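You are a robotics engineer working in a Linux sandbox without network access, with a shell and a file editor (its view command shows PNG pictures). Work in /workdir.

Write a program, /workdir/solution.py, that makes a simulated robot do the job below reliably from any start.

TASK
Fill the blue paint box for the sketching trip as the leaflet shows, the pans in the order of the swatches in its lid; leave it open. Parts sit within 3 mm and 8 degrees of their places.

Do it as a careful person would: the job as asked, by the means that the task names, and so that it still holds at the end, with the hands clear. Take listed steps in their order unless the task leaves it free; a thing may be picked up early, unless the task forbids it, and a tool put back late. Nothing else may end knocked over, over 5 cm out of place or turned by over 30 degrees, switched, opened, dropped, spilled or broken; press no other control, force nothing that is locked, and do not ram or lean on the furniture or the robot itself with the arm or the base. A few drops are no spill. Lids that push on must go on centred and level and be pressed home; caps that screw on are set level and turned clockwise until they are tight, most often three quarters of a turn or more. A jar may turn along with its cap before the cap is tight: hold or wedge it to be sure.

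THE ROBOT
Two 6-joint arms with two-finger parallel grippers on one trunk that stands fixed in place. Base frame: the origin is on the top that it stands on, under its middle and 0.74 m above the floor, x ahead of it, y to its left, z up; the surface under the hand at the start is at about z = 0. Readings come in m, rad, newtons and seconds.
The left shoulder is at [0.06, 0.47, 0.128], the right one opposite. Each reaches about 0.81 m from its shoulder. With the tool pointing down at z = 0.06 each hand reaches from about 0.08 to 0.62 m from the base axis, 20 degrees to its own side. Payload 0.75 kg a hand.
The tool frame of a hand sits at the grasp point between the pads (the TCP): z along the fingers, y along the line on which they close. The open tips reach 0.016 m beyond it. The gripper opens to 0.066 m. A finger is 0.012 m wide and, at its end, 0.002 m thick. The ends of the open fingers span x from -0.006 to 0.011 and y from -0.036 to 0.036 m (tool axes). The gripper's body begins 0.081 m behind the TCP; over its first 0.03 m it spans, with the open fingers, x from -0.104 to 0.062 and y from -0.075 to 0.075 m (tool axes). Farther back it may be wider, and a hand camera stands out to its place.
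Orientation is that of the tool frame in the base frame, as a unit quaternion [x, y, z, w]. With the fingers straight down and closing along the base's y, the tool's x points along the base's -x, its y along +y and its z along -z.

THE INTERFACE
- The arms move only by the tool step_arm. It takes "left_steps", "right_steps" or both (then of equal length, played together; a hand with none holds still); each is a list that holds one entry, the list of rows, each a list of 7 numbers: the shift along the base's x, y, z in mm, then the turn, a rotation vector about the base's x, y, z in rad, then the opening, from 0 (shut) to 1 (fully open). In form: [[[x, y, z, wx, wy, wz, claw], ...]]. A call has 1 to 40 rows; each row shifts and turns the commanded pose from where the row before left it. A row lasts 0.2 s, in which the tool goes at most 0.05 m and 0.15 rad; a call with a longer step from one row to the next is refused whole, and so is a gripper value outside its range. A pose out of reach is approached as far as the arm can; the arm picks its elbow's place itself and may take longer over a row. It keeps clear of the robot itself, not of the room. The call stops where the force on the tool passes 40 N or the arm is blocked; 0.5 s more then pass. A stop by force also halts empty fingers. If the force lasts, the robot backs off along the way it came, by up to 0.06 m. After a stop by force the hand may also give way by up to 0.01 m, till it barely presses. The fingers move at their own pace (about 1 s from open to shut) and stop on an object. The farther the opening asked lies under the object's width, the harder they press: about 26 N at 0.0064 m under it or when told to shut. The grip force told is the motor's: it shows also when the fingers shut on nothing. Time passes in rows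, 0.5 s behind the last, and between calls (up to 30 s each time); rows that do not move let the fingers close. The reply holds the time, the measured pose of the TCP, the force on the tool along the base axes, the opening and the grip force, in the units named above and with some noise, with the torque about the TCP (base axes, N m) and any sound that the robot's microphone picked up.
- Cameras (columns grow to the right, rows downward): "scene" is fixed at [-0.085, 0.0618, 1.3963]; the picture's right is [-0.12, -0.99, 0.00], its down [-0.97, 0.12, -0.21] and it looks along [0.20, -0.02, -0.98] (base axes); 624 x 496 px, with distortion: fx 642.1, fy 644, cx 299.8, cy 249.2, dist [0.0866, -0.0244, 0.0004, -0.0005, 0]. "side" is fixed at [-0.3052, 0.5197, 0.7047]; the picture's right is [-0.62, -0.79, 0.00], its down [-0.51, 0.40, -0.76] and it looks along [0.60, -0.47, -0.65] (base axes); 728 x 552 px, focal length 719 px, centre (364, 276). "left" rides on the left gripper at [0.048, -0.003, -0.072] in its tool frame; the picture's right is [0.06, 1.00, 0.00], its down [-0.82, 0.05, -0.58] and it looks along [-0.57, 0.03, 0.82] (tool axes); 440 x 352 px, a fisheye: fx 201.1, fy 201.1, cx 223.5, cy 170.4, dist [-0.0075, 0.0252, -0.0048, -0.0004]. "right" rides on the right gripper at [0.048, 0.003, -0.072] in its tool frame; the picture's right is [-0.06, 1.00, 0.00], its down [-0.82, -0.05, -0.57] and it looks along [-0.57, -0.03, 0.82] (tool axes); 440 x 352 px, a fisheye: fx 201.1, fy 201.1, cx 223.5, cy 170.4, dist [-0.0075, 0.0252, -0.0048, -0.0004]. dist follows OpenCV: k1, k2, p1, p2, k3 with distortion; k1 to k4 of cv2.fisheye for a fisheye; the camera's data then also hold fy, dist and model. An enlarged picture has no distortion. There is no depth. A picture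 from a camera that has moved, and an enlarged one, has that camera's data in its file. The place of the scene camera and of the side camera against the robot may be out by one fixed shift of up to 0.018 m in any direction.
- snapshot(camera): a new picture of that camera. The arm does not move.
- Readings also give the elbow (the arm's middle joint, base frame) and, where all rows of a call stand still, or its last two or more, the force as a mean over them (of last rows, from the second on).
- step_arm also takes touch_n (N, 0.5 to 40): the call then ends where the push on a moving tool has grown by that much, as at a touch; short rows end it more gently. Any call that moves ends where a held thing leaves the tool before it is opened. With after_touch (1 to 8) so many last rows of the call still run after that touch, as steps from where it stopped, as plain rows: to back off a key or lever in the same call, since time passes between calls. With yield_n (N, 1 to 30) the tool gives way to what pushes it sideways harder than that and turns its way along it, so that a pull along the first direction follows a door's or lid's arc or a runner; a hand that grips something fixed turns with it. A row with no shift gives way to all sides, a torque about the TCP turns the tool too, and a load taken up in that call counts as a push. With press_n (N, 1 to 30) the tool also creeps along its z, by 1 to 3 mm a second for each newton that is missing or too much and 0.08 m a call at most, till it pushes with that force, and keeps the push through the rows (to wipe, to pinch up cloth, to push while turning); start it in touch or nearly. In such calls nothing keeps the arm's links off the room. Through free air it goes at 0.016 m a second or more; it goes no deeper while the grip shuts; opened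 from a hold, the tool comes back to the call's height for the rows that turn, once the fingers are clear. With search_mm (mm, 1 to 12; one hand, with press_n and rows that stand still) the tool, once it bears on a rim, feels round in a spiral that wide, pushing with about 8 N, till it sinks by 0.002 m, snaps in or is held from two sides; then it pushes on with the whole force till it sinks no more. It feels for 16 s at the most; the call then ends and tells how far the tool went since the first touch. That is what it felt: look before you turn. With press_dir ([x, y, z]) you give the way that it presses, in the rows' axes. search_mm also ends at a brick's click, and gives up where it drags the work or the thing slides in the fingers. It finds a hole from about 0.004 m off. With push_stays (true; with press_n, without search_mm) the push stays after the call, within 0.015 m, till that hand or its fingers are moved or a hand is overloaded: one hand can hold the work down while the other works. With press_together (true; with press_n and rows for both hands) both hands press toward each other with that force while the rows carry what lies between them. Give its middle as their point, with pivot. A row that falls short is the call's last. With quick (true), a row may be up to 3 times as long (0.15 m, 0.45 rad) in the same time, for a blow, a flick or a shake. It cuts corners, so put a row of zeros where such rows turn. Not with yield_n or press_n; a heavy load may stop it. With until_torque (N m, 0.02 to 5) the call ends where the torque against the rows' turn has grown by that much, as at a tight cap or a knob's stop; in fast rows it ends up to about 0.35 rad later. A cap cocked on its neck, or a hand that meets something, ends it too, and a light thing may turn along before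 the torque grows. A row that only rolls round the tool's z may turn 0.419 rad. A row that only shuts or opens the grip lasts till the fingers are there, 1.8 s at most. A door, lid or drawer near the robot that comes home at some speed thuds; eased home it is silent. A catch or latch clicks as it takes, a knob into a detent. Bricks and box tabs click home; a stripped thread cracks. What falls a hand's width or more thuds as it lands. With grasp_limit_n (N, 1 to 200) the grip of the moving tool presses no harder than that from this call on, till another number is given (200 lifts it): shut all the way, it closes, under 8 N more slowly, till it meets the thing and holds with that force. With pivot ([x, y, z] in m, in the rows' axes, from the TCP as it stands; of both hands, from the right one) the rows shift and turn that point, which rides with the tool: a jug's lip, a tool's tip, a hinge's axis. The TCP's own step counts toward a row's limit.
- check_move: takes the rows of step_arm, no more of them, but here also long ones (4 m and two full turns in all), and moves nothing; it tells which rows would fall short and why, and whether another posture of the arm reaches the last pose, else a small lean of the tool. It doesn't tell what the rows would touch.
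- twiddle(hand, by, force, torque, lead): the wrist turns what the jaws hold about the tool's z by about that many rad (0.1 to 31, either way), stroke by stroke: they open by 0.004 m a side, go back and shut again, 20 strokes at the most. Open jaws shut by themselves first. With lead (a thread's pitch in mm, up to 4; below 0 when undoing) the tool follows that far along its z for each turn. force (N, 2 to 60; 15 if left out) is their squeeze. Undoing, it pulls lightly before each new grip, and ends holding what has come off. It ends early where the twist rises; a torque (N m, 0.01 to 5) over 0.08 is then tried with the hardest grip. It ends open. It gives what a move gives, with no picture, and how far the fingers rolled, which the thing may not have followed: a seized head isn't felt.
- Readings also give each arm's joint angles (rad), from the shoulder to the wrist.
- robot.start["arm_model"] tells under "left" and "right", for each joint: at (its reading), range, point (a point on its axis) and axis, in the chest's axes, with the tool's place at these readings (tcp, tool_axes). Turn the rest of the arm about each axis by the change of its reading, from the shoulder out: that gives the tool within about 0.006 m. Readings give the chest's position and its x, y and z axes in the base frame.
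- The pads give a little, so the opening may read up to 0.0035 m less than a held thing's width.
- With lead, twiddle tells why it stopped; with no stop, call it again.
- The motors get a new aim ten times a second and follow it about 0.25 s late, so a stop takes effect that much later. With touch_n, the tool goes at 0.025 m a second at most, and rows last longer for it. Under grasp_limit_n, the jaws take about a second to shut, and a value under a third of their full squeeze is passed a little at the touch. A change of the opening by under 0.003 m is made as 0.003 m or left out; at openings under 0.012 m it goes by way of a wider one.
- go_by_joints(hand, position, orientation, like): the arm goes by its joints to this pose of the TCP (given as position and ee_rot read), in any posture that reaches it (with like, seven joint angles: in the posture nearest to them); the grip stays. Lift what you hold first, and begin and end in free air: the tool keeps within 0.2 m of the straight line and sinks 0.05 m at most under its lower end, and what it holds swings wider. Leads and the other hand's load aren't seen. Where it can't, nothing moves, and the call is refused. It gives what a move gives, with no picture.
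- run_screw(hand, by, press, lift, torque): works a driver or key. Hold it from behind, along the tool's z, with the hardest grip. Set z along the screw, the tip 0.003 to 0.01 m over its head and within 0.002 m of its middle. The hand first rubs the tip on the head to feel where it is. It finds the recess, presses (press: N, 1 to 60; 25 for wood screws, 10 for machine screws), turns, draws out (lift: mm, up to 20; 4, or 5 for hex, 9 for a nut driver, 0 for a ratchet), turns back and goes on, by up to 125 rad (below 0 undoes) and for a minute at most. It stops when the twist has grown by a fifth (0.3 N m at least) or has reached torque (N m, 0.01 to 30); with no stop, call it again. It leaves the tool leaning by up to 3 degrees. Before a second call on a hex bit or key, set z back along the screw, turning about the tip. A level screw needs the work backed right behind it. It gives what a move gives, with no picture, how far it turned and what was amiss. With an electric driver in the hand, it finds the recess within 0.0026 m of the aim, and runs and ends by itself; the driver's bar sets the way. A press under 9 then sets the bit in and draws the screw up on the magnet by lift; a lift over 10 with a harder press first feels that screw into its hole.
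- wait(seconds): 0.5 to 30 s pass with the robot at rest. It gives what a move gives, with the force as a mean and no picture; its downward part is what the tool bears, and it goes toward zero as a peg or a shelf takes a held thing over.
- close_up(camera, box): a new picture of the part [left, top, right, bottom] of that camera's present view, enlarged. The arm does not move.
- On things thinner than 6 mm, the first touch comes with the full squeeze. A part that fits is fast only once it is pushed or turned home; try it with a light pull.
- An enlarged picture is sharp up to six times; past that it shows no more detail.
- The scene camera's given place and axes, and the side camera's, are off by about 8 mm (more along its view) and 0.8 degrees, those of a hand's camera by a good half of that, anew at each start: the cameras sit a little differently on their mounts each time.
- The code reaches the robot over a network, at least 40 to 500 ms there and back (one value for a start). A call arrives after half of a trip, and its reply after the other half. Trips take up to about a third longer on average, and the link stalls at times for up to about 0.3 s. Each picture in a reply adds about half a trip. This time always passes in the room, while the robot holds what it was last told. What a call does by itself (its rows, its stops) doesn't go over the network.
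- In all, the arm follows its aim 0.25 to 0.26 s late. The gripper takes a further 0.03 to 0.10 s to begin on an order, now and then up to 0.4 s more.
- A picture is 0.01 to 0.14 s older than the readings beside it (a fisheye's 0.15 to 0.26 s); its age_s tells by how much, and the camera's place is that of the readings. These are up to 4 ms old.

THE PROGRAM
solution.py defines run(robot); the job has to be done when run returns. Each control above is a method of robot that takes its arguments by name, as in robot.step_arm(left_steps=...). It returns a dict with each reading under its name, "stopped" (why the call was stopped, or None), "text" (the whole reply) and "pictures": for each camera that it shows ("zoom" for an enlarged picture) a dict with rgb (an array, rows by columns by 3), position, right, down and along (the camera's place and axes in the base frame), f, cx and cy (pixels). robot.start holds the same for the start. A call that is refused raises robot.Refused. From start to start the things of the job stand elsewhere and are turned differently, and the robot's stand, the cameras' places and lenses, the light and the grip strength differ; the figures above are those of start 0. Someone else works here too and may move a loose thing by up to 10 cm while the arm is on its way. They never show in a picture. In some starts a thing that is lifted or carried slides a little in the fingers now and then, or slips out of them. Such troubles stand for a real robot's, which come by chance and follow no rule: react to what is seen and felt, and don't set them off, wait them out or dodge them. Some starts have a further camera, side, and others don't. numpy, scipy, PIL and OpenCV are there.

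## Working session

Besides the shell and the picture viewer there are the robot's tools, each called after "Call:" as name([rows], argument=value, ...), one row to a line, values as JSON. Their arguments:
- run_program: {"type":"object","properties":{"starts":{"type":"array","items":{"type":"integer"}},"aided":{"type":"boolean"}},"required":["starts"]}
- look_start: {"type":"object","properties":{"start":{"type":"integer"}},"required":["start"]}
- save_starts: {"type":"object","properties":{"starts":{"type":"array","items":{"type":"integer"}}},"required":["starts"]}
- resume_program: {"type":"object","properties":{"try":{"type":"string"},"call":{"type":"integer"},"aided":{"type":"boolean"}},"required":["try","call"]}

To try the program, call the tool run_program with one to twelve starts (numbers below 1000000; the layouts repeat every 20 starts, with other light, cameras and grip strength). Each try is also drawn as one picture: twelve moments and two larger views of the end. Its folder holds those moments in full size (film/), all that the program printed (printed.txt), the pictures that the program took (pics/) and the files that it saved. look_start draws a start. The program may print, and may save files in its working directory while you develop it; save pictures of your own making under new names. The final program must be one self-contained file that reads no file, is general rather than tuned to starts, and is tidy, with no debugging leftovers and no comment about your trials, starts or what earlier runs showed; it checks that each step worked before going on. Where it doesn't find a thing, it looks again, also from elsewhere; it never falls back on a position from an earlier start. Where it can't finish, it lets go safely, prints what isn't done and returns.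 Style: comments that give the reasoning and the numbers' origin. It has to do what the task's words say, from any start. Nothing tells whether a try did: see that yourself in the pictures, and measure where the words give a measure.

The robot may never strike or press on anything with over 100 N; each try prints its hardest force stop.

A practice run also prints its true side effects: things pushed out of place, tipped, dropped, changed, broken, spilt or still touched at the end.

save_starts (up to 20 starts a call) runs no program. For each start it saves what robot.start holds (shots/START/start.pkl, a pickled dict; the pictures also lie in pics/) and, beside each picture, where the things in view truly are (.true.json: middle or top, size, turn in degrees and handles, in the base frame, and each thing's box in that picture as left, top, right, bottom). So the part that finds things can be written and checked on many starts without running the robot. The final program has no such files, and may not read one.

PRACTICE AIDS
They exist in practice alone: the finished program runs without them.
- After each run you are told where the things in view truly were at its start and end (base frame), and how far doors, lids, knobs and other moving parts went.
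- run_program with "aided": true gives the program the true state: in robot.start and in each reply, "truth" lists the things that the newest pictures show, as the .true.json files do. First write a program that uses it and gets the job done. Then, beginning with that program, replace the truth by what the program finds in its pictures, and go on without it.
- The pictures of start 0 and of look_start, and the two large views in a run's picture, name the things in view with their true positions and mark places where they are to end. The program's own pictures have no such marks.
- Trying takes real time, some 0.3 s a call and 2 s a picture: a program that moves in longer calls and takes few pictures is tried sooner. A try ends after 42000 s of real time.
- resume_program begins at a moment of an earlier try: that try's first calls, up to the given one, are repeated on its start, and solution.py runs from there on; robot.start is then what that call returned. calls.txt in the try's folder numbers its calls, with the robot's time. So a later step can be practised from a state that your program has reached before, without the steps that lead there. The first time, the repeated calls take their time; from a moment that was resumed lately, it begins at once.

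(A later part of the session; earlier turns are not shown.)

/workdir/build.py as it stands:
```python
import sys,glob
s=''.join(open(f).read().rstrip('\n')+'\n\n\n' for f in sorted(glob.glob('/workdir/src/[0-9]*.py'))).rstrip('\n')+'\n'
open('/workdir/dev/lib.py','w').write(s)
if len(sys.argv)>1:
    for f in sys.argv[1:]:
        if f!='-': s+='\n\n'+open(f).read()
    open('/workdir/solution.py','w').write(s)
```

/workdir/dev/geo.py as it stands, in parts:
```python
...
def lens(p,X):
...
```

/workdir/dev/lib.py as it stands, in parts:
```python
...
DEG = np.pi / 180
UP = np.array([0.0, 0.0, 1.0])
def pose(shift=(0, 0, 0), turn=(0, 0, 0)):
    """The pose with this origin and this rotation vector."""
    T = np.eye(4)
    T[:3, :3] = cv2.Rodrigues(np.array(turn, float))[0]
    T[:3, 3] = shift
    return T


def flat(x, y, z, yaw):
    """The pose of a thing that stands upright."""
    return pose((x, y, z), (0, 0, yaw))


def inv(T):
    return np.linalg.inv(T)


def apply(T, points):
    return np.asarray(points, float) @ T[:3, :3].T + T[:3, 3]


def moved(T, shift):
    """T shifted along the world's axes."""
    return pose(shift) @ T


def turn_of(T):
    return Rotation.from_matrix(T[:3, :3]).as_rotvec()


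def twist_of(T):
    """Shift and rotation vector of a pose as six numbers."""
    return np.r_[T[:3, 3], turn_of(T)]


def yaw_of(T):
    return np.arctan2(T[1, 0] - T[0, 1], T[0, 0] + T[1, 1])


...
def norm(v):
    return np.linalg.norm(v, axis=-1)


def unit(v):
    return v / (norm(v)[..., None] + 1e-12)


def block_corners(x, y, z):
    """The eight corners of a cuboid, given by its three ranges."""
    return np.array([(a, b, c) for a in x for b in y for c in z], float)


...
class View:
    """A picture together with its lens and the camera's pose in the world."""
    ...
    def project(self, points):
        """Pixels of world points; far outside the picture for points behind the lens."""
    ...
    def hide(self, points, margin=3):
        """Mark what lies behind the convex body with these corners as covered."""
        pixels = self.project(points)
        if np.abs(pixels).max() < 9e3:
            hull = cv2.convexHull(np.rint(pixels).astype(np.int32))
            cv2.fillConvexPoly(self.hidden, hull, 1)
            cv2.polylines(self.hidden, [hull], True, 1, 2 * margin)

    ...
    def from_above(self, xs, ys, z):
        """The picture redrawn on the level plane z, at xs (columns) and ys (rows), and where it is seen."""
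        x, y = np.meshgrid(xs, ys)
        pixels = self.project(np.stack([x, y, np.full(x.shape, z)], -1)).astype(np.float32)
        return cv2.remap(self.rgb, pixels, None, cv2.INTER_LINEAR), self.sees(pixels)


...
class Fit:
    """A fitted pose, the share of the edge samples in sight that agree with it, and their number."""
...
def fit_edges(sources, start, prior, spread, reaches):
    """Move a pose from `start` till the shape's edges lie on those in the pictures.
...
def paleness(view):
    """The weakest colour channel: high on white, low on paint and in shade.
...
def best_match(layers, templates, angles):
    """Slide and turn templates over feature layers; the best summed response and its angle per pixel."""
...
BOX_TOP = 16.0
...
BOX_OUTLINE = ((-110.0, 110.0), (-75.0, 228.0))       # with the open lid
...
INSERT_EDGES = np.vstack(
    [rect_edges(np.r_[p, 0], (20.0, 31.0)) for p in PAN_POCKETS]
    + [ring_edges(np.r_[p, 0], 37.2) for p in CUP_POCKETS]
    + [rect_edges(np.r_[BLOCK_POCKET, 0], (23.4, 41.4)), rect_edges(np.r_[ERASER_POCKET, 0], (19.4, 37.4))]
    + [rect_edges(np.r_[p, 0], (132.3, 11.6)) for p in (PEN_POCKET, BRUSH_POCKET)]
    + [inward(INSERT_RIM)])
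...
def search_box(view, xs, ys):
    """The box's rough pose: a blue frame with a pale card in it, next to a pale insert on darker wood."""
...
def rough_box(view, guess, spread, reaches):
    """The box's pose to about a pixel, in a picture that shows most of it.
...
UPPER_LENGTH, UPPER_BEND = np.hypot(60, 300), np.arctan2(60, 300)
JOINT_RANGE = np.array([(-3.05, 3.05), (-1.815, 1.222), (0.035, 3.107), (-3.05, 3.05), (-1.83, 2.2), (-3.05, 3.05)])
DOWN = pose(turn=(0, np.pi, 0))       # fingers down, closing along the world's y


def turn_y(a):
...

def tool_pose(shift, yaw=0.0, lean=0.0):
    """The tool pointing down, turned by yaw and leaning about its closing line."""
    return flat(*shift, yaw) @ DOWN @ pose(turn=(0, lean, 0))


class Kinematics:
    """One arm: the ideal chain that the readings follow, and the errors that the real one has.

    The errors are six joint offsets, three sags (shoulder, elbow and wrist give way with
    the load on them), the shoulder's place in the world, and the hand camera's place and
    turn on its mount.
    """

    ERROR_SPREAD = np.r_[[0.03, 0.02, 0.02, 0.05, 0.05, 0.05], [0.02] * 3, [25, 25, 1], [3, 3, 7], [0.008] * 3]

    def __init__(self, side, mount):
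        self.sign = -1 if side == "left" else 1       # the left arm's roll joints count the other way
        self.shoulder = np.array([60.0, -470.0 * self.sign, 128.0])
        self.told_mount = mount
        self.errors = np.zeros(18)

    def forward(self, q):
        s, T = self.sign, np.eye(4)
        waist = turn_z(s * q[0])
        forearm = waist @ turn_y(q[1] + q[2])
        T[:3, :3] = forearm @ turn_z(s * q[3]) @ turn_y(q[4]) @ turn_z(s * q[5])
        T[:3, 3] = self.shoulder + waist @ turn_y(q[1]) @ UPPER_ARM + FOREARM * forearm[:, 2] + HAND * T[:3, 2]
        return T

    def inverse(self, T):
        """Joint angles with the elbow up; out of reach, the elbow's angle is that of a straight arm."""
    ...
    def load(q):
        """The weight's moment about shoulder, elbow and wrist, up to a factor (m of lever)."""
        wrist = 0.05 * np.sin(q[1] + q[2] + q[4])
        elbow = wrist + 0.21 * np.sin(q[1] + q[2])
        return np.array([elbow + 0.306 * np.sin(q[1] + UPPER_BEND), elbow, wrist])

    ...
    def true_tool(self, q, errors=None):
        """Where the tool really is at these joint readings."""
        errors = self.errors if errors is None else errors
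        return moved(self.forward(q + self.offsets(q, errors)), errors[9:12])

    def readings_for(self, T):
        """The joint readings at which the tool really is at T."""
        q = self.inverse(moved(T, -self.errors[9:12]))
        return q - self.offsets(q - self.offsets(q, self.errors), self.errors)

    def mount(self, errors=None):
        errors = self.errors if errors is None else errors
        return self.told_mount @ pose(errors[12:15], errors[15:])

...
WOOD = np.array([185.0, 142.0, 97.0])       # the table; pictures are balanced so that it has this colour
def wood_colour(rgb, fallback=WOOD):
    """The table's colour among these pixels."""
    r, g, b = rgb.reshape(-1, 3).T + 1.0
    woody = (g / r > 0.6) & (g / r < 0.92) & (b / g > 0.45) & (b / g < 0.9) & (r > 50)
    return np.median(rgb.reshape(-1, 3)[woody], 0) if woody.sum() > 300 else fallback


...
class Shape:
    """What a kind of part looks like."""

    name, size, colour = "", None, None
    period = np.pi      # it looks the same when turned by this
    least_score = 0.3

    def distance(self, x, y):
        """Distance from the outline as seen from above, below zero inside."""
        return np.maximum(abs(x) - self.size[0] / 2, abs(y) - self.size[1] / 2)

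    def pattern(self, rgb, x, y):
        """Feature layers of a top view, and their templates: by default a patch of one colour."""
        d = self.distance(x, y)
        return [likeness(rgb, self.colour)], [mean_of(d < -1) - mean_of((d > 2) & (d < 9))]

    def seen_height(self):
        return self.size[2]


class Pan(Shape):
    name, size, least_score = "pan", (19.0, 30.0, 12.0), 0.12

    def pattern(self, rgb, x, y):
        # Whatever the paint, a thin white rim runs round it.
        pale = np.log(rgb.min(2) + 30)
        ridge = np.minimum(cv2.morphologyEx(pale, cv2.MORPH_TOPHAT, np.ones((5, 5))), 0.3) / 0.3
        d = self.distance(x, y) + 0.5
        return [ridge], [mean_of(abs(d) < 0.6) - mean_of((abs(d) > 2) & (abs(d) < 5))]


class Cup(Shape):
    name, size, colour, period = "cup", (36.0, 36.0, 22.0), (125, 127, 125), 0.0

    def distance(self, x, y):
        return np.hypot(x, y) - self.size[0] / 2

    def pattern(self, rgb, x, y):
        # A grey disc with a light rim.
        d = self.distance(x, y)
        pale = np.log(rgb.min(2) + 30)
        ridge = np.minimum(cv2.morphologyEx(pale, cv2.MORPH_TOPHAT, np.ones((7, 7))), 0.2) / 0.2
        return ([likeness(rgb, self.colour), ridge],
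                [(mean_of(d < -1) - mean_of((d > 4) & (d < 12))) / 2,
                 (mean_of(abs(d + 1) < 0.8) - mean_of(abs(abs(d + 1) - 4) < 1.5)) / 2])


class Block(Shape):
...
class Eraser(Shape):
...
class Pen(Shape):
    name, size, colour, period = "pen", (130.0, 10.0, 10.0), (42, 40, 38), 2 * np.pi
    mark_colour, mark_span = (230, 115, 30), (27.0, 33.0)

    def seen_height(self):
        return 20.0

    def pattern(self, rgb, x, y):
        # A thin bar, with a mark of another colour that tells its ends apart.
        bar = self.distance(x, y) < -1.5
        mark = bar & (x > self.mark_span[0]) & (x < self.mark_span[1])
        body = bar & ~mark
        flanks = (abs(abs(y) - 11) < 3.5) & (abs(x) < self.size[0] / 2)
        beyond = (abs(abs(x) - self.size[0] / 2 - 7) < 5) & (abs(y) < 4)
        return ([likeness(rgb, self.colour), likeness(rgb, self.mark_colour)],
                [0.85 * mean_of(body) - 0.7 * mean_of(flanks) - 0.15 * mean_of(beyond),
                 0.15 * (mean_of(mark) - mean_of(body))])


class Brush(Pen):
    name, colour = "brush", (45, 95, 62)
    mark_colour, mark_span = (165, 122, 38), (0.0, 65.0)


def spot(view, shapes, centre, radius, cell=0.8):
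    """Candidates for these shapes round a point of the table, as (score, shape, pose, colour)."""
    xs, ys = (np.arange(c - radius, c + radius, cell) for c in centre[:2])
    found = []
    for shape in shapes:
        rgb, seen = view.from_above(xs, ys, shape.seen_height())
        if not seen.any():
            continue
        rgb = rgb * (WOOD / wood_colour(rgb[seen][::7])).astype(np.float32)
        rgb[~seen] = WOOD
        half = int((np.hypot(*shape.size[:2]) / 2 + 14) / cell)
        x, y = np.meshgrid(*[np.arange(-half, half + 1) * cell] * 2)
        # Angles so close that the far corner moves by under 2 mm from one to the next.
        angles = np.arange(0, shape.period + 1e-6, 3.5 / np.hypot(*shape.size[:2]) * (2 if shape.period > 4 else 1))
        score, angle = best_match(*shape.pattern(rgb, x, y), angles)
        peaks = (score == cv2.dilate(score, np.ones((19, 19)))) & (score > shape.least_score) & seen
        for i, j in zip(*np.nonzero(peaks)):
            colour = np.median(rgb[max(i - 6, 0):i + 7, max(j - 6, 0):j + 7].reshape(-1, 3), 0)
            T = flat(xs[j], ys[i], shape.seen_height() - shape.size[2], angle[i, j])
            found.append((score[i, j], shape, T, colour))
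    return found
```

View /workdir/dev/m.png

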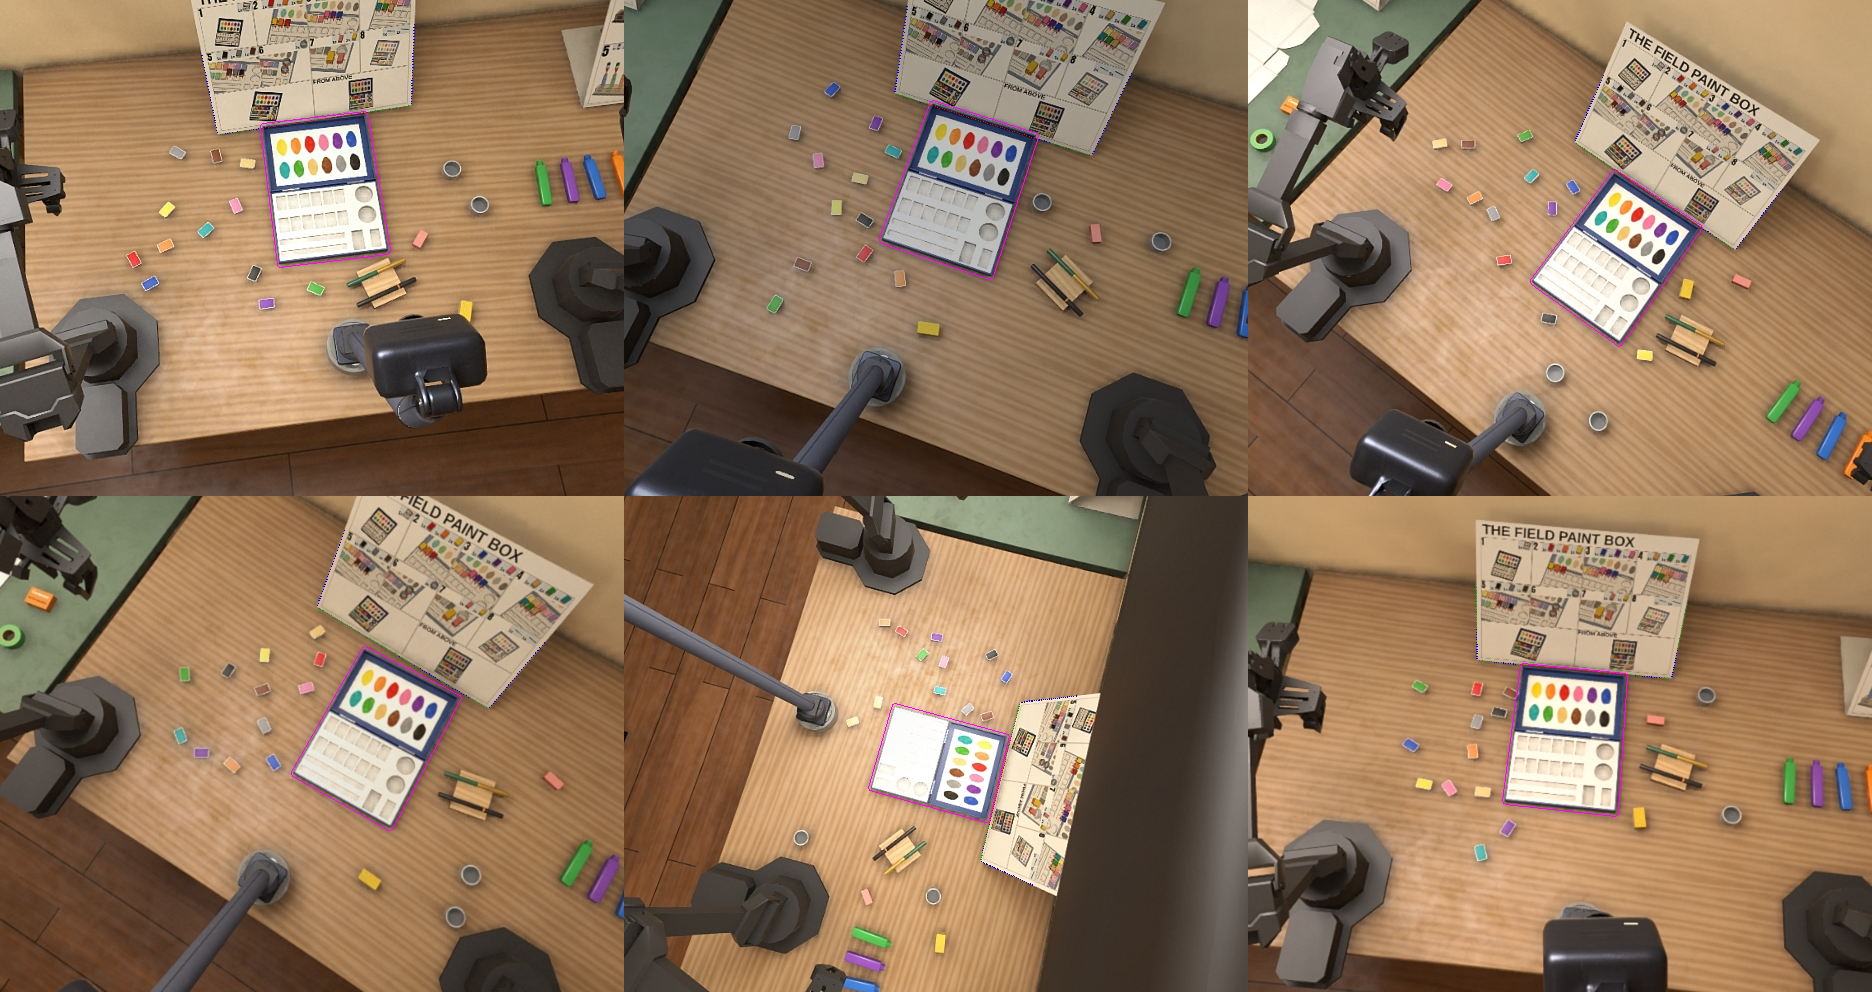

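```bash
cd /workdir
python3 - <<'E'
p='src/50_parts.py'; s=open(p).read()
s=s.replace('''    least_score = 0.3
''','''    least_score = 0.3
    cell = 1.6          # mm per pixel of the top view in which it is sought
''')
s=s.replace('name, size, least_score = "pan", (19.0, 30.0, 12.0), 0.12','name, size, least_score, cell = "pan", (19.0, 30.0, 12.0), 0.3, 0.8')
s=s.replace('''name, size, colour, period = "cup", (36.0, 36.0, 22.0), (125, 127, 125), 0.0''','''name, size, colour, period, cell = "cup", (36.0, 36.0, 22.0), (125, 127, 125), 0.0, 0.8''')
s=s.replace('"pen", (130.0, 10.0, 10.0)','"pen", (128.5, 10.0, 10.0)').replace("(27.0, 33.0)","(23.0, 28.0)").replace("(0.0, 65.0)","(2.4, 65.0)")
a=s.index('def spot(')
s=s[:a]+'''def spot(view, shapes, centre, radius):
    """Candidates for these shapes round a point of the table, as (score, shape, pose, colour)."""
    found = []
    for shape in shapes:
        cell = shape.cell
        xs, ys = (np.arange(c - radius, c + radius, cell) for c in centre[:2])
        rgb, seen = view.from_above(xs, ys, shape.seen_height())
        if not seen.any():
            continue
        rgb = rgb * (WOOD / wood_colour(rgb[seen][::7])).astype(np.float32)
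        rgb[~seen] = WOOD
        span = np.hypot(*shape.size[:2])
        half = int((span / 2 + 14) / cell)
        x, y = np.meshgrid(*[np.arange(-half, half + 1) * cell] * 2)
        # From one angle to the next, the far corner moves by two cells.
        score, angle = best_match(*shape.pattern(rgb, x, y), np.arange(0, shape.period + 1e-6, 4 * cell / span))
        peaks = (score == cv2.dilate(score, np.ones((half, half)))) & (score > shape.least_score) & seen
        for i, j in zip(*np.nonzero(peaks)):
            colour = np.median(rgb[max(i - 6, 0):i + 7, max(j - 6, 0):j + 7].reshape(-1, 3), 0)
            T = flat(xs[j], ys[i], shape.seen_height() - shape.size[2], angle[i, j])
            found.append((score[i, j], shape, T, colour))
    return found
'''
open(p,'w').write(s)
p='src/40_kinematics.py'; s=open(p).read()
s=s.replace("[3, 3, 7], [0.008] * 3]","[0.4] * 3, [0.008] * 3]")
s=s.replace('''        self.told_mount = mount
''','''        self.told_mount = mount                       # the camera on the tool, as the pictures state it
        self.seen_mount = mount                       # and as the fingertips in its picture show it
''')
s=s.replace("return self.told_mount @ pose(errors[12:15], errors[15:])","return TIP @ pose(errors[12:15], errors[15:]) @ inv(TIP) @ self.seen_mount")
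s=s.replace('''DOWN = pose(turn=(0, np.pi, 0))       # fingers down, closing along the world's y
''','''DOWN = pose(turn=(0, np.pi, 0))       # fingers down, closing along the world's y
TIP = pose((3.3, 0.0, 16.0))          # the middle between the fingertips, which are 10 mm wide
''')
s=s.replace('''def tool_pose(shift, yaw=0.0, lean=0.0):
    """The tool pointing down, turned by yaw and leaning about its closing line."""
    return flat(*shift, yaw) @ DOWN @ pose(turn=(0, lean, 0))''','''def tool_pose(tip, yaw=0.0, lean=0.0):
    """The tool with its fingertips at this point, turned by yaw and leaning about its closing line."""
    return flat(*tip, yaw) @ DOWN @ pose(turn=(0, lean, 0)) @ inv(TIP)''')
open(p,'w').write(s)
E
cat > src/60_arm.py <<'E'
# ---------------------------------------------------------------------------
# Moving one arm, and looking with its camera.
# ---------------------------------------------------------------------------

FULL_OPENING = 66.0
FAST, SLOW = 40.0, 8.0       # mm per row of 0.2 s


class Trouble(Exception):
    """A step didn't work out; the caller decides how to go on."""


def finger_corners(opening, side):
    """A hull round one finger in the tool's frame: a wedge from the tip back to the rail."""
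    sections = ((16, (-2, 9), 2.5), (-6, (-6, 13), 16), (-30, (-11, 18), 36), (-62, (-18, 24), 36))
    return np.array([(x, side * (opening / 2 + y), z) for z, xs, thick in sections for x in xs for y in (0, thick)])


def fingertip_edges(opening):
    """The outline of the fingers' inner faces toward the tip, where the camera sees past them."""
    end, flank = np.array([1.0, 0, 0]), unit(np.array([-0.178, 0, -1.0]))
    rows = []
    for y in (-opening / 2, opening / 2):
        corner = np.array([-1.7, y, 16.0])
        rows += [[corner + s * end, end, UP] for s in np.linspace(1, 9, 12)]
        rows += [[corner + s * flank, flank, -end] for s in np.linspace(2, 30, 20)]
    return np.array(rows)


class Arm:
    """The joints are soft and stick: each follows its command only beyond a dead band.

    So every move starts from the readings, and where a joint turns round, the command
    first crosses that band.
    """

    def __init__(self, robot, side):
        self.robot, self.side, self.reply = robot, side, robot.start
        self.lens = View(robot.start["pictures"][side])
        self.kin = Kinematics(side, inv(self.read_pose()) @ self.lens.told)
        self.way = np.zeros(6)              # the direction in which each joint last moved
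        self.asked_opening = FULL_OPENING

    def read_pose(self):
        return pose(1000 * np.array(self.reply[self.side + "_position"]),
                    Rotation.from_quat(self.reply[self.side + "_ee_rot"]).as_rotvec())

    def joints(self):
        return self.kin.inverse(self.read_pose())

    def tool(self):
        return self.kin.true_tool(self.joints())

    def opening(self):
        return 1000 * self.reply[self.side + "_gripper_width"]

    def command_for(self, q, way):
        """The command under which the joints come to rest at q, having moved in these directions.

        The bands are a little under the measured ones, so that a correction never overshoots.
        The shoulder's grows with its load, and gravity shifts it by about its own half width.
        """
        band = np.array([0.003, 0.003 + 0.022 * abs(self.kin.load(q)[0]), 0.0035, 0.002, 0.002, 0.002])
        return self.kin.forward(q + (way - np.eye(6)[1]) * band)

    def between(self, q0, q1, step):
        """Joint angles along the straight line, turning as the joints would, so that none passes its end."""
        p0, p1 = self.kin.forward(q0)[:3, 3], self.kin.forward(q1)[:3, 3]
        count = int(max(norm(p1 - p0) / step, abs(q1 - q0).max() / (step / 300))) + 1
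        path = []
        for s in np.arange(1, count) / count:
            T = self.kin.forward(q0 + s * (q1 - q0))
            T[:3, 3] = p0 + s * (p1 - p0)
            path.append(self.kin.inverse(T))
        return path + [q1]

    def send(self, rows, **options):
        rows = [[*map(float, row), self.asked_opening / FULL_OPENING] for row in rows]
        for first in range(0, len(rows), 40):
            self.reply = self.robot.step_arm(**{self.side + "_steps": [rows[first:first + 40]]}, **options)
            if self.reply["stopped"]:
                raise Trouble(f"the {self.side} arm was stopped: {self.reply['stopped']}")

    def move(self, *legs):
        """Take the true tool through poses, each given with its speed."""
        q = self.joints()
        command, rows = self.command_for(q, self.way), []
        for T, step in legs:
            for q_next in self.between(q, self.kin.readings_for(T), step):
                self.way = np.where(abs(q_next - q) > 5e-4, np.sign(q_next - q), self.way)
                q, before, command = q_next, command, self.command_for(q_next, self.way)
                row = np.r_[command[:3, 3] - before[:3, 3], turn_of(command @ inv(before))]
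                pieces = int(max(norm(row[:3]) / 49, norm(row[3:]) / 0.148)) + 1
                rows += [row / pieces] * pieces
            if step > SLOW:
                rows.append(np.zeros(6))       # or the lagging arm would cut the corner
        self.send(rows)

    def settle(self, T, tolerance, point=TIP[:3, 3], tries=4):
        """Correct till this point of the tool is within the tolerance of where T has it."""
        for _ in range(tries):
            error = twist_of(inv(T) @ self.tool())
            if norm(apply(self.tool(), point) - apply(T, point)) < tolerance and norm(error[3:]) < tolerance / 60:
                return
            self.move((T, SLOW))

    def open_to(self, opening):
        self.asked_opening = min(opening, FULL_OPENING)
        self.send([np.zeros(6)])

    def grip(self, force):
        self.asked_opening = 0.0
        self.send([np.zeros(6)] * 2, grasp_limit_n=force)

    def look(self, points=None, margin=6):
        """The hand camera's whole picture, or the part of it round these world points, enlarged."""
        if points is None:
            picture = self.robot.snapshot(camera=self.side)["pictures"][self.side]
        else:
            self.lens.camera = self.tool() @ self.kin.mount()
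            # Enlarged pictures have a plain lens, which stretches too much beyond this range.
            pixels = np.clip(self.lens.project(points), (90, 15), (355, 260))
            box = np.r_[pixels.min(0) - margin, pixels.max(0) + margin]
            picture = self.robot.close_up(camera=self.side, box=box.tolist())["pictures"]["zoom"]
        view = View(picture)
        view.joints = self.kin.inverse(view.told @ inv(self.kin.told_mount))
        view.tool = self.kin.true_tool(view.joints)
        view.camera = view.tool @ self.kin.mount()
        for side in (-1, 1):
            view.hide(apply(view.tool, finger_corners(self.opening(), side)))
        return view

    def find_fingertips(self):
        """Learn where the camera sits from where the open fingers are in its picture."""
        edges = fingertip_edges(self.opening())
        view = self.look(apply(self.tool(), edges[:, 0]), margin=22)
        view.hidden[:] = 0
        light = cv2.GaussianBlur(view.rgb, (0, 0), 0.8).max(2)
        black = np.percentile(light, 8) + 10
        image = np.clip(light / black, 1.2, 2.4) / 0.4
        fit = fit_edges([(view, image, edges)], view.tool, view.tool, [6, 4, 8] + [1e-4] * 3, (40, 25, 12, 6, 3, 2))
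        if fit.share > 0.6:
            self.kin.seen_mount = inv(fit.pose) @ view.camera
        return fit.share > 0.6
E
cat > src/70_room.py <<'E'
# ---------------------------------------------------------------------------
# What stands in the arms' way.
# ---------------------------------------------------------------------------

LEAFLET_WIDTH, LEAFLET_LEAN = 420.0, 29 * DEG       # an A3 sheet on a stand behind the lid
LEAFLET_SLOPE = np.array([0, np.sin(LEAFLET_LEAN), np.cos(LEAFLET_LEAN)])

# Points on the gripper, in the tool's frame: the rail, the camera, the bracket opposite, the wrist.
HAND_POINTS = np.vstack([
    block_corners((-28, 0, 28), (-75, -38, 0, 38, 75), (-81, -125)),
    block_corners((45, 66), (-16, 16), (-62, -110)),
    block_corners((-65, -104), (-28, 28), (-81, -140)),
    block_corners((-40, 0, 40), (-45, 0, 45), (-170, -230)),
    block_corners((-12, 18), (-55, 55), (-35,)),
])


def find_leaflet(view, box):
    """The middle of the leaflet's foot, with the box's axes: it is greyer than the table and the wall."""
    x = np.array([1.0, 0, 0])
    foot = [[s * x, x, LEAFLET_SLOPE] for s in np.linspace(-1, 1, 80) * (LEAFLET_WIDTH / 2 - 5)]
    sides = [[side * LEAFLET_WIDTH / 2 * x + s * LEAFLET_SLOPE, LEAFLET_SLOPE, -side * x]
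             for side in (-1, 1) for s in np.linspace(5, 180, 30)]
    rgb = cv2.GaussianBlur(view.rgb, (0, 0), 0.7)
    rgb *= WOOD / wood_colour(view.from_above(np.arange(50, 500, 5.0), np.arange(-400, 400, 5.0), 0)[0])
    grey = np.clip((rgb[..., 2] + 10) / (rgb[..., 0] + 10), 0.55, 0.8) / 0.1
    view.hide(apply(box, block_corners(*BOX_OUTLINE, (-BOX_TOP, 2))), 2)
    nearest = box @ pose((0, BOX_OUTLINE[1][1], -BOX_TOP))
    fits = [fit_edges([(view, grey, np.array(foot + sides))], nearest @ pose((dx, dy, 0)), nearest,
                      [80, 80, 0.1, 1e-3, 1e-3, 0.2], (20, 20, 10, 5, 2))
            for dx in (-50, 0, 50) for dy in (20, 70)]
    best = max(fits, key=lambda fit: fit.count)
    return best.pose if best.share > 0.5 else nearest


def room_clearance(points, leaflet, origin):
    """How far the nearest of these points is from the leaflet, the wall, the mast and the arms' bases."""
    x, y, z = apply(inv(leaflet), points).T
    sheet = np.maximum(abs(x) - LEAFLET_WIDTH / 2, z * LEAFLET_SLOPE[1] - y * LEAFLET_SLOPE[2])
    wall = 150 - y       # no nearer than the top of the leaning sheet
    x, y, z = (points - origin).T
    mast = np.minimum(np.hypot(x + 0.1 * z, y) - 22, np.maximum(np.hypot(x, y) - 50, z - 60))
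    bases = np.maximum(np.hypot(x - 60, abs(y) - 470) - 85, z - 170)
    return min(sheet.min(), wall.min(), mast.min(), bases.min())
E
cat > src/80_job.py <<'E'
# ---------------------------------------------------------------------------
# The job.
# ---------------------------------------------------------------------------

PAN, CUP, BLOCK, ERASER, PEN, BRUSH = SHAPES = Pan(), Cup(), Block(), Eraser(), Pen(), Brush()
INSERT_CORNERS = block_corners((-110, 0, 110), (-75, 0, 75), (0,))

# Yaw (degrees, for the left arm), lean (degrees) and distance (mm) of the calibration views.
# They differ enough to tell the joints' errors apart; the first ones keep well above the table.
CALIBRATION_VIEWS = ((0, 10, 270), (-50, -20, 300), (-140, -15, 260), (-90, -15, 190), (-90, 10, 230),
                     (-30, -15, 190), (45, 25, 200), (90, 25, 170), (100, 10, 230))


class Job:
    def __init__(self, robot):
        self.robot = robot
        self.arms = [Arm(robot, side) for side in ("left", "right")]
        self.scene_camera = self.box = self.leaflet = None

    # ----- getting about

    def origin(self):
        """The robot's own origin in the world, which is the scene camera's frame."""
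        return np.mean([arm.kin.errors[9:12] for arm in self.arms], 0)

    def clearance(self, T):
        return room_clearance(apply(T, HAND_POINTS), self.leaflet, self.origin())

    def reach_margin(self, arm, T):
        """How far (rad) the joints are from their ends, a straight elbow and a straight wrist."""
        q = arm.kin.readings_for(T)
        return min((q - JOINT_RANGE[:, 0]).min(), (JOINT_RANGE[:, 1] - q).min(), q[2] - UPPER_BEND - 0.3, q[4] - 0.3)

    def park(self, arm):
        """Up and to the arm's own side, out of the scene camera's view of the table."""
        target = tool_pose((240, -500 * arm.kin.sign, 260))
        here = arm.tool()
        if norm(here[:3, 3] - target[:3, 3]) > 40:
            arm.move((moved(here, UP * max(0, 110 - here[2, 3])), FAST), (target, FAST))

    # ----- looking from above

    def scene_view(self, points=None):
        """The scene camera's whole picture, or the part round these world points, enlarged."""
        if points is None:
            return View(self.robot.snapshot(camera="scene")["pictures"]["scene"], self.scene_camera)
        whole = View(self.robot.start["pictures"]["scene"], self.scene_camera)
        pixels = np.clip(whole.project(points), 0, whole.hidden.shape[::-1])
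        if np.ptp(pixels, axis=0).min() < 12:
            return None
        box = np.r_[pixels.min(0), pixels.max(0)].tolist()
        return View(self.robot.close_up(camera="scene", box=box)["pictures"]["zoom"], self.scene_camera)

    def find_box(self):
        """Find the box from above. The first time, it also shows how the scene camera is really tilted."""
        for arm in self.arms:
            self.park(arm)
        for _ in range(3):
            whole = self.scene_view()
            guess = search_box(whole, np.arange(-100, 700, 4.0), np.arange(-450, 450, 4.0))
            view = self.scene_view(apply(guess, block_corners((-130, 130), (-95, 245), (0,))))
            first = self.scene_camera is None
            spread = [20, 20, 25, 0.015, 0.015, 0.05] if first else [20, 20, 0.1, 1e-3, 1e-3, 0.05]
            fit = rough_box(view, guess, spread, (24, 12, 6)) if view else Fit(guess)
            if fit.share > 0.4:
                self.box, self.box_view = flat(*fit.pose[:2, 3], BOX_TOP, yaw_of(fit.pose)), view
                if first:
                    self.scene_camera = whole.camera = view.camera = self.box @ inv(fit.pose) @ view.camera
                    self.leaflet = find_leaflet(whole, self.box)
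                return
        raise Trouble("the paint box can't be seen")

    # ----- calibration

    def calibration_poses(self, arm):
        """Tool poses from which the camera, looking past the fingertips, has the insert in the middle."""
        camera = arm.kin.mount()[:3, 3]
        for yaw, lean, distance in CALIBRATION_VIEWS:
            aim = camera + distance * unit(TIP[:3, 3] - camera)
            for toward_arm in (0, 30, 60):
                T = tool_pose((0, 0, 0), -arm.kin.sign * yaw * DEG, lean * DEG)
                T = moved(T, self.box[:3, 3] + (0, -arm.kin.sign * toward_arm, 0) - apply(T, aim))
                if self.reach_margin(arm, T) > 0.05 and self.clearance(T) > 35:
                    yield T
                    break

    def calibrate(self, arm):
        """Learn the arm's errors from views of the box, which must have stayed where it was meanwhile."""
        for _ in range(4):
            before, sightings, misfits = self.box, [], [np.inf]
            arm.kin.errors[:] = 0
            fingers_seen = False
            for T in self.calibration_poses(arm):
                arm.move((T, FAST))
                fingers_seen = fingers_seen or arm.find_fingertips()
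                spread = [30, 30, 30, 0.1, 0.1, 0.1]
                rough = rough_box(arm.look(), self.box, spread, (40, 40, 20, 10, 5))
                view = arm.look(apply(rough.pose, INSERT_CORNERS))
                fit = fit_edges([(view, paleness(view), INSERT_EDGES)], rough.pose, self.box, spread, (4, 2, 1.5))
                note("cal", arm.side, fingers_seen, round(rough.share, 2), round(fit.share, 2), fit.count)
                if fit.share > 0.6 and fit.count > 250:
                    trial = sightings + [(view.joints, self.box @ inv(fit.pose) @ view.camera)]
                    errors, trial_misfits = arm.kin.errors, arm.kin.calibrate(trial)
                    if trial_misfits.max() < 2.5:
                        sightings, misfits = trial, trial_misfits
                    else:
                        arm.kin.errors = errors
            self.find_box()
            shift = twist_of(inv(before) @ self.box)
            note("calibrated", arm.side, misfits, shift, arm.kin.errors * np.r_[[1e3] * 9, [1] * 6, [1e3] * 3])
            if len(sightings) >= 4 and norm(shift[:3]) < 0.7 and abs(shift[5]) < 0.3 * DEG:
                return
        raise Trouble(f"the {arm.side} arm could not be calibrated on the box")

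    def survey(self, shapes):
        """All candidates for these shapes that the scene camera sees on the table, best first."""
        found = []
        for x in (50, 290, 530):
            for y in (-420, -140, 140, 420):
                view = self.scene_view(block_corners((x - 160, x + 160), (y - 180, y + 180), (0,)))
                if view:
                    found += spot(view, shapes, (x, y), 220)
        return sorted(found, key=lambda candidate: -candidate[0])
E
cat > dev/dbg.py <<'E'
import pickle as _pk
np.set_printoptions(precision=2, suppress=True, linewidth=200)
_LOG = open('notes.txt', 'w')
def note(*a):
    print(*a, file=_LOG, flush=True)
_KEPT = []
def keep(tag, **k):
    k = dict(k)
    for n, v in k.items():
        if isinstance(v, View):
            d = dict(v.__dict__); d['rgb'] = v.rgb.astype(np.uint8); k[n] = ('view', d)
    with open('kept.pkl', 'ab') as f: _pk.dump((tag, k), f)
E
cat > dev/exp1.py <<'E'
def run(robot):
    j = Job(robot); j.find_box()
    for arm in j.arms: j.calibrate(arm)
    c = j.survey(SHAPES)
    def free(T):
        p = apply(inv(j.box), T[:3, 3]); return not (abs(p[0]) < 112 and -77 < p[1] < 230) and room_clearance(T[None, :3, 3], j.leaflet, j.origin()) > 0
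    for shape in SHAPES:
        arm = j.arms[shape is not PAN]
        for sc, sh, T, col in [x for x in c if x[1] is shape and free(x[2])][:3 if shape is PAN else 1]:
            zt = {'pan': 5, 'cup': 11, 'blotting block': 10, 'eraser': 5, 'pen': 3, 'brush': 3}[shape.name]
            opts = [T @ tool_pose((45 if shape.period > 4 else 0, 0, zt), y) for y in (0, np.pi)]
            G = max(opts, key=lambda G: min(j.reach_margin(arm, G), .5) + min(j.clearance(G), 40) / 40)
            if j.reach_margin(arm, G) < 0 or j.clearance(G) < 20: note('skip', shape.name); continue
            arm.asked_opening = shape.size[1] + 22
            arm.move((moved(G, UP * 70), FAST), (moved(G, UP * 35), SLOW))
            note(shape.name, 'landed', twist_of(inv(moved(G, UP * 35)) @ arm.tool()) * [1, 1, 1, 1e3, 1e3, 1e3])
            arm.settle(moved(G, UP * 35), 1.0)
            note('   settled', twist_of(inv(moved(G, UP * 35)) @ arm.tool()) * [1, 1, 1, 1e3, 1e3, 1e3])
            cor = block_corners(*[(-s / 2 - 5, s / 2 + 5) for s in shape.size[:2]], (0, shape.size[2]))
            keep('hover', name=shape.name, view=arm.look(apply(T, cor)), T=T)
            if shape.period > 4:
                G2 = moved(G, UP * 35) @ TIP @ pose(turn=(0, 0, .8)) @ inv(TIP)
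                if j.reach_margin(arm, G2) > 0:
                    arm.move((G2, FAST)); keep('hover', name=shape.name, view=arm.look(apply(T, cor)), T=T)
                arm.move((moved(G, UP * 70), FAST)); continue
            arm.move((moved(G, UP * 8), SLOW)); arm.settle(moved(G, UP * 8), .7); arm.move((G, SLOW))
            note('   down', twist_of(inv(G) @ arm.tool()) * [1, 1, 1, 1e3, 1e3, 1e3])
            keep('down', name=shape.name, view=arm.look(apply(T, cor)), T=T)
            arm.grip(8 if shape in (CUP, BLOCK) else 12); note('   grip', arm.opening(), arm.reply[arm.side + '_grasp_force'], arm.reply['time'])
            H = inv(arm.tool()) @ T
            arm.move((moved(G, UP * 25), SLOW)); note('   up', twist_of(inv(moved(G, UP * 25)) @ arm.tool()) * [1, 1, 1, 1e3, 1e3, 1e3], arm.opening())
            keep('held', name=shape.name, view=arm.look(apply(arm.tool() @ H, cor)), T=arm.tool() @ H, opening=arm.opening())
            arm.move((moved(G, UP * 10), SLOW)); note('   down', twist_of(inv(moved(G, UP * 10)) @ arm.tool()) * [1, 1, 1, 1e3, 1e3, 1e3])
            arm.move((G, 4)); arm.open_to(shape.size[1] + 10); note('   open', arm.opening(), arm.reply['time'])
            arm.move((moved(G, UP * 70), FAST))
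        if shape is PAN: j.park(arm)
    j.park(arm)
E
python3 build.py dev/dbg.py dev/exp1.py; cat > dev/t15.py <<'E'
from lib import *
import pickle
O=pickle.load(open('t2.pkl','rb'))
for s in(1,3,17,8):
    D=pickle.load(open(f'../runs/008_start{s}/log.pkl','rb'))
    class R: start=D['start']
    j=Job(R); j.box=O[s,'left'][3]; j.leaflet=j.box@pose((0,235,-16))
    for a in j.arms: print(s,a.side,[tuple((T@TIP)[:3,3].round().astype(int).tolist()) for T in j.calibration_poses(a)])
E
cd dev; python3 t15.py
```

```text
1 left [(244, -8, 180), (194, 106, 154), (373, 70, 137), (291, 58, 84), (290, 35, 142), (239, 25, 84), (293, -8, 118), (296, -6, 88), (304, -40, 142)]
1 right [(244, 2, 182), (194, -113, 155), (374, -77, 138), (291, -65, 86), (290, -42, 144), (239, -32, 86), (294, 1, 119), (296, -1, 89), (304, 34, 144)]
3 left [(261, 50, 180), (212, 164, 154), (391, 127, 137), (308, 116, 84), (307, 93, 142), (256, 83, 84), (310, 50, 118), (313, 52, 88), (321, 17, 142)]
3 right [(262, -1, 182), (212, -55, 156), (391, -49, 138), (308, -7, 86), (307, -44, 144), (256, 26, 86), (311, 58, 119), (313, 56, 89), (321, 31, 144)]
17 left [(216, -25, 180), (166, 59, 154), (345, 23, 137), (263, 11, 84), (262, 18, 142), (211, -22, 84), (265, -54, 118), (268, -52, 88), (276, -57, 142)]
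17 right [(215, -44, 182), (165, -159, 155), (346, -124, 138), (263, -112, 86), (261, -88, 144), (210, -78, 86), (266, -45, 119), (268, -47, 89), (276, -12, 144)]
8 left [(201, -23, 181), (152, 61, 154), (331, 25, 137), (248, 13, 85), (247, 20, 142), (197, -20, 85), (251, -52, 118), (253, -50, 88), (261, -85, 142)]
8 right [(202, -43, 182), (152, -157, 155), (331, -121, 138), (248, -110, 86), (247, -86, 143), (196, -77, 86), (251, -44, 119), (253, -46, 89), (261, -11, 143)]
```

Call:
run_program(starts=[1,3], aided=true)

```text
start 1: the program ran to its end; ended at 303 s after 206 calls; force stops 0; side effects: none; picture: runs/009_start1/film.png
truly, at the start (base frame, m): blue paint box middle [0.26, 0.01, 0.008], turned -90.0 degrees; large yellow paint pan middle [0.327, 0.333, 0.006], turned -136.0 degrees; large orange paint pan middle [0.25, 0.341, 0.006], turned 18.0 degrees; large red paint pan middle [0.229, 0.405, 0.006], turned 113.0 degrees; large pink paint pan middle [0.318, 0.193, 0.006], turned -74.0 degrees; large purple paint pan middle [0.107, 0.153, 0.006], turned 1.0 degrees; large blue paint pan middle [0.176, 0.376, 0.006], turned -157.0 degrees; large teal paint pan middle [0.273, 0.259, 0.006], turned 37.0 degrees; large green paint pan middle [0.124, 0.054, 0.006], turned 149.0 degrees; large beige paint pan middle [0.409, 0.16, 0.006], turned -15.0 degrees; large brown paint pan middle [0.434, 0.223, 0.006], turned -83.0 degrees; large grey paint pan middle [0.451, 0.303, 0.006], turned -38.0 degrees; large black paint pan middle [0.171, 0.17, 0.006], turned 59.0 degrees; little water cup middle [0.254, -0.298, 0.011], turned 44.0 degrees; little water cup middle [0.339, -0.258, 0.011], turned -120.0 degrees; blotting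 block middle [0.043, -0.227, 0.01], turned -108.0 degrees
truly, at the end (base frame, m): blue paint box middle [0.26, 0.01, 0.008], turned -90.0 degrees; large yellow paint pan middle [0.327, 0.333, 0.006], turned -136.0 degrees; large orange paint pan middle [0.25, 0.341, 0.006], turned 18.0 degrees; large red paint pan middle [0.229, 0.405, 0.006], turned 113.0 degrees; large pink paint pan middle [0.318, 0.193, 0.006], turned -74.0 degrees; large purple paint pan middle [0.103, 0.151, 0.006], turned 0.0 degrees; large blue paint pan middle [0.176, 0.376, 0.006], turned -157.0 degrees; large teal paint pan middle [0.273, 0.259, 0.006], turned 37.0 degrees; large green paint pan middle [0.124, 0.054, 0.006], turned 149.0 degrees; large beige paint pan middle [0.409, 0.16, 0.006], turned -15.0 degrees; large brown paint pan middle [0.434, 0.223, 0.006], turned -83.0 degrees; large grey paint pan middle [0.451, 0.303, 0.006], turned -38.0 degrees; large black paint pan middle [0.171, 0.17, 0.006], turned 59.0 degrees; little water cup middle [0.254, -0.298, 0.011], turned 44.0 degrees; little water cup middle [0.339, -0.258, 0.011], turned -120.0 degrees; blotting block middle [0.046, -0.228, 0.01], turned -107.0 degrees

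start 3: the program ran to its end; ended at 252 s after 174 calls; force stops 0; side effects: none; picture: runs/009_start3/film.png
truly, at the start (base frame, m): blue paint box middle [0.31, 0.042, 0.008], turned -89.0 degrees; large yellow paint pan middle [0.248, -0.123, 0.006], turned 30.0 degrees; large orange paint pan middle [0.307, 0.362, 0.006], turned 64.0 degrees; large red paint pan middle [0.235, 0.225, 0.006], turned -135.0 degrees; large pink paint pan middle [0.292, 0.434, 0.006], turned -178.0 degrees; large purple paint pan middle [0.389, 0.214, 0.006], turned -55.0 degrees; large blue paint pan middle [0.456, 0.207, 0.006], turned -22.0 degrees; large teal paint pan middle [0.422, 0.295, 0.006], turned 85.0 degrees; large green paint pan middle [0.491, 0.366, 0.006], turned 63.0 degrees; large beige paint pan middle [0.362, 0.505, 0.006], turned 48.0 degrees; large brown paint pan middle [0.399, 0.454, 0.006], turned -141.0 degrees; large grey paint pan middle [0.303, 0.308, 0.006], turned -28.0 degrees; large black paint pan middle [0.192, 0.075, 0.006], turned -155.0 degrees; little water cup middle [0.087, -0.122, 0.011], turned -71.0 degrees; little water cup middle [0.11, -0.001, 0.011], turned 38.0 degrees; blotting block middle [0.411, -0.115, 0.01], turned -69.0 degrees
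truly, at the end (base frame, m): blue paint box middle [0.31, 0.042, 0.008], turned -89.0 degrees; large yellow paint pan middle [0.248, -0.123, 0.006], turned 30.0 degrees; large orange paint pan middle [0.307, 0.362, 0.006], turned 64.0 degrees; large red paint pan middle [0.235, 0.225, 0.006], turned -135.0 degrees; large pink paint pan middle [0.292, 0.434, 0.006], turned -178.0 degrees; large purple paint pan middle [0.389, 0.214, 0.006], turned -55.0 degrees; large blue paint pan middle [0.456, 0.207, 0.006], turned -22.0 degrees; large teal paint pan middle [0.422, 0.295, 0.006], turned 85.0 degrees; large green paint pan middle [0.491, 0.366, 0.006], turned 63.0 degrees; large beige paint pan middle [0.362, 0.505, 0.006], turned 48.0 degrees; large brown paint pan middle [0.399, 0.454, 0.006], turned -141.0 degrees; large grey paint pan middle [0.303, 0.308, 0.006], turned -28.0 degrees; large black paint pan middle [0.192, 0.075, 0.006], turned -155.0 degrees; little water cup middle [0.087, -0.12, 0.011], turned -71.0 degrees; little water cup middle [0.11, -0.001, 0.011], turned 38.0 degrees; blotting block middle [0.411, -0.117, 0.01], turned -68.0 degrees
```

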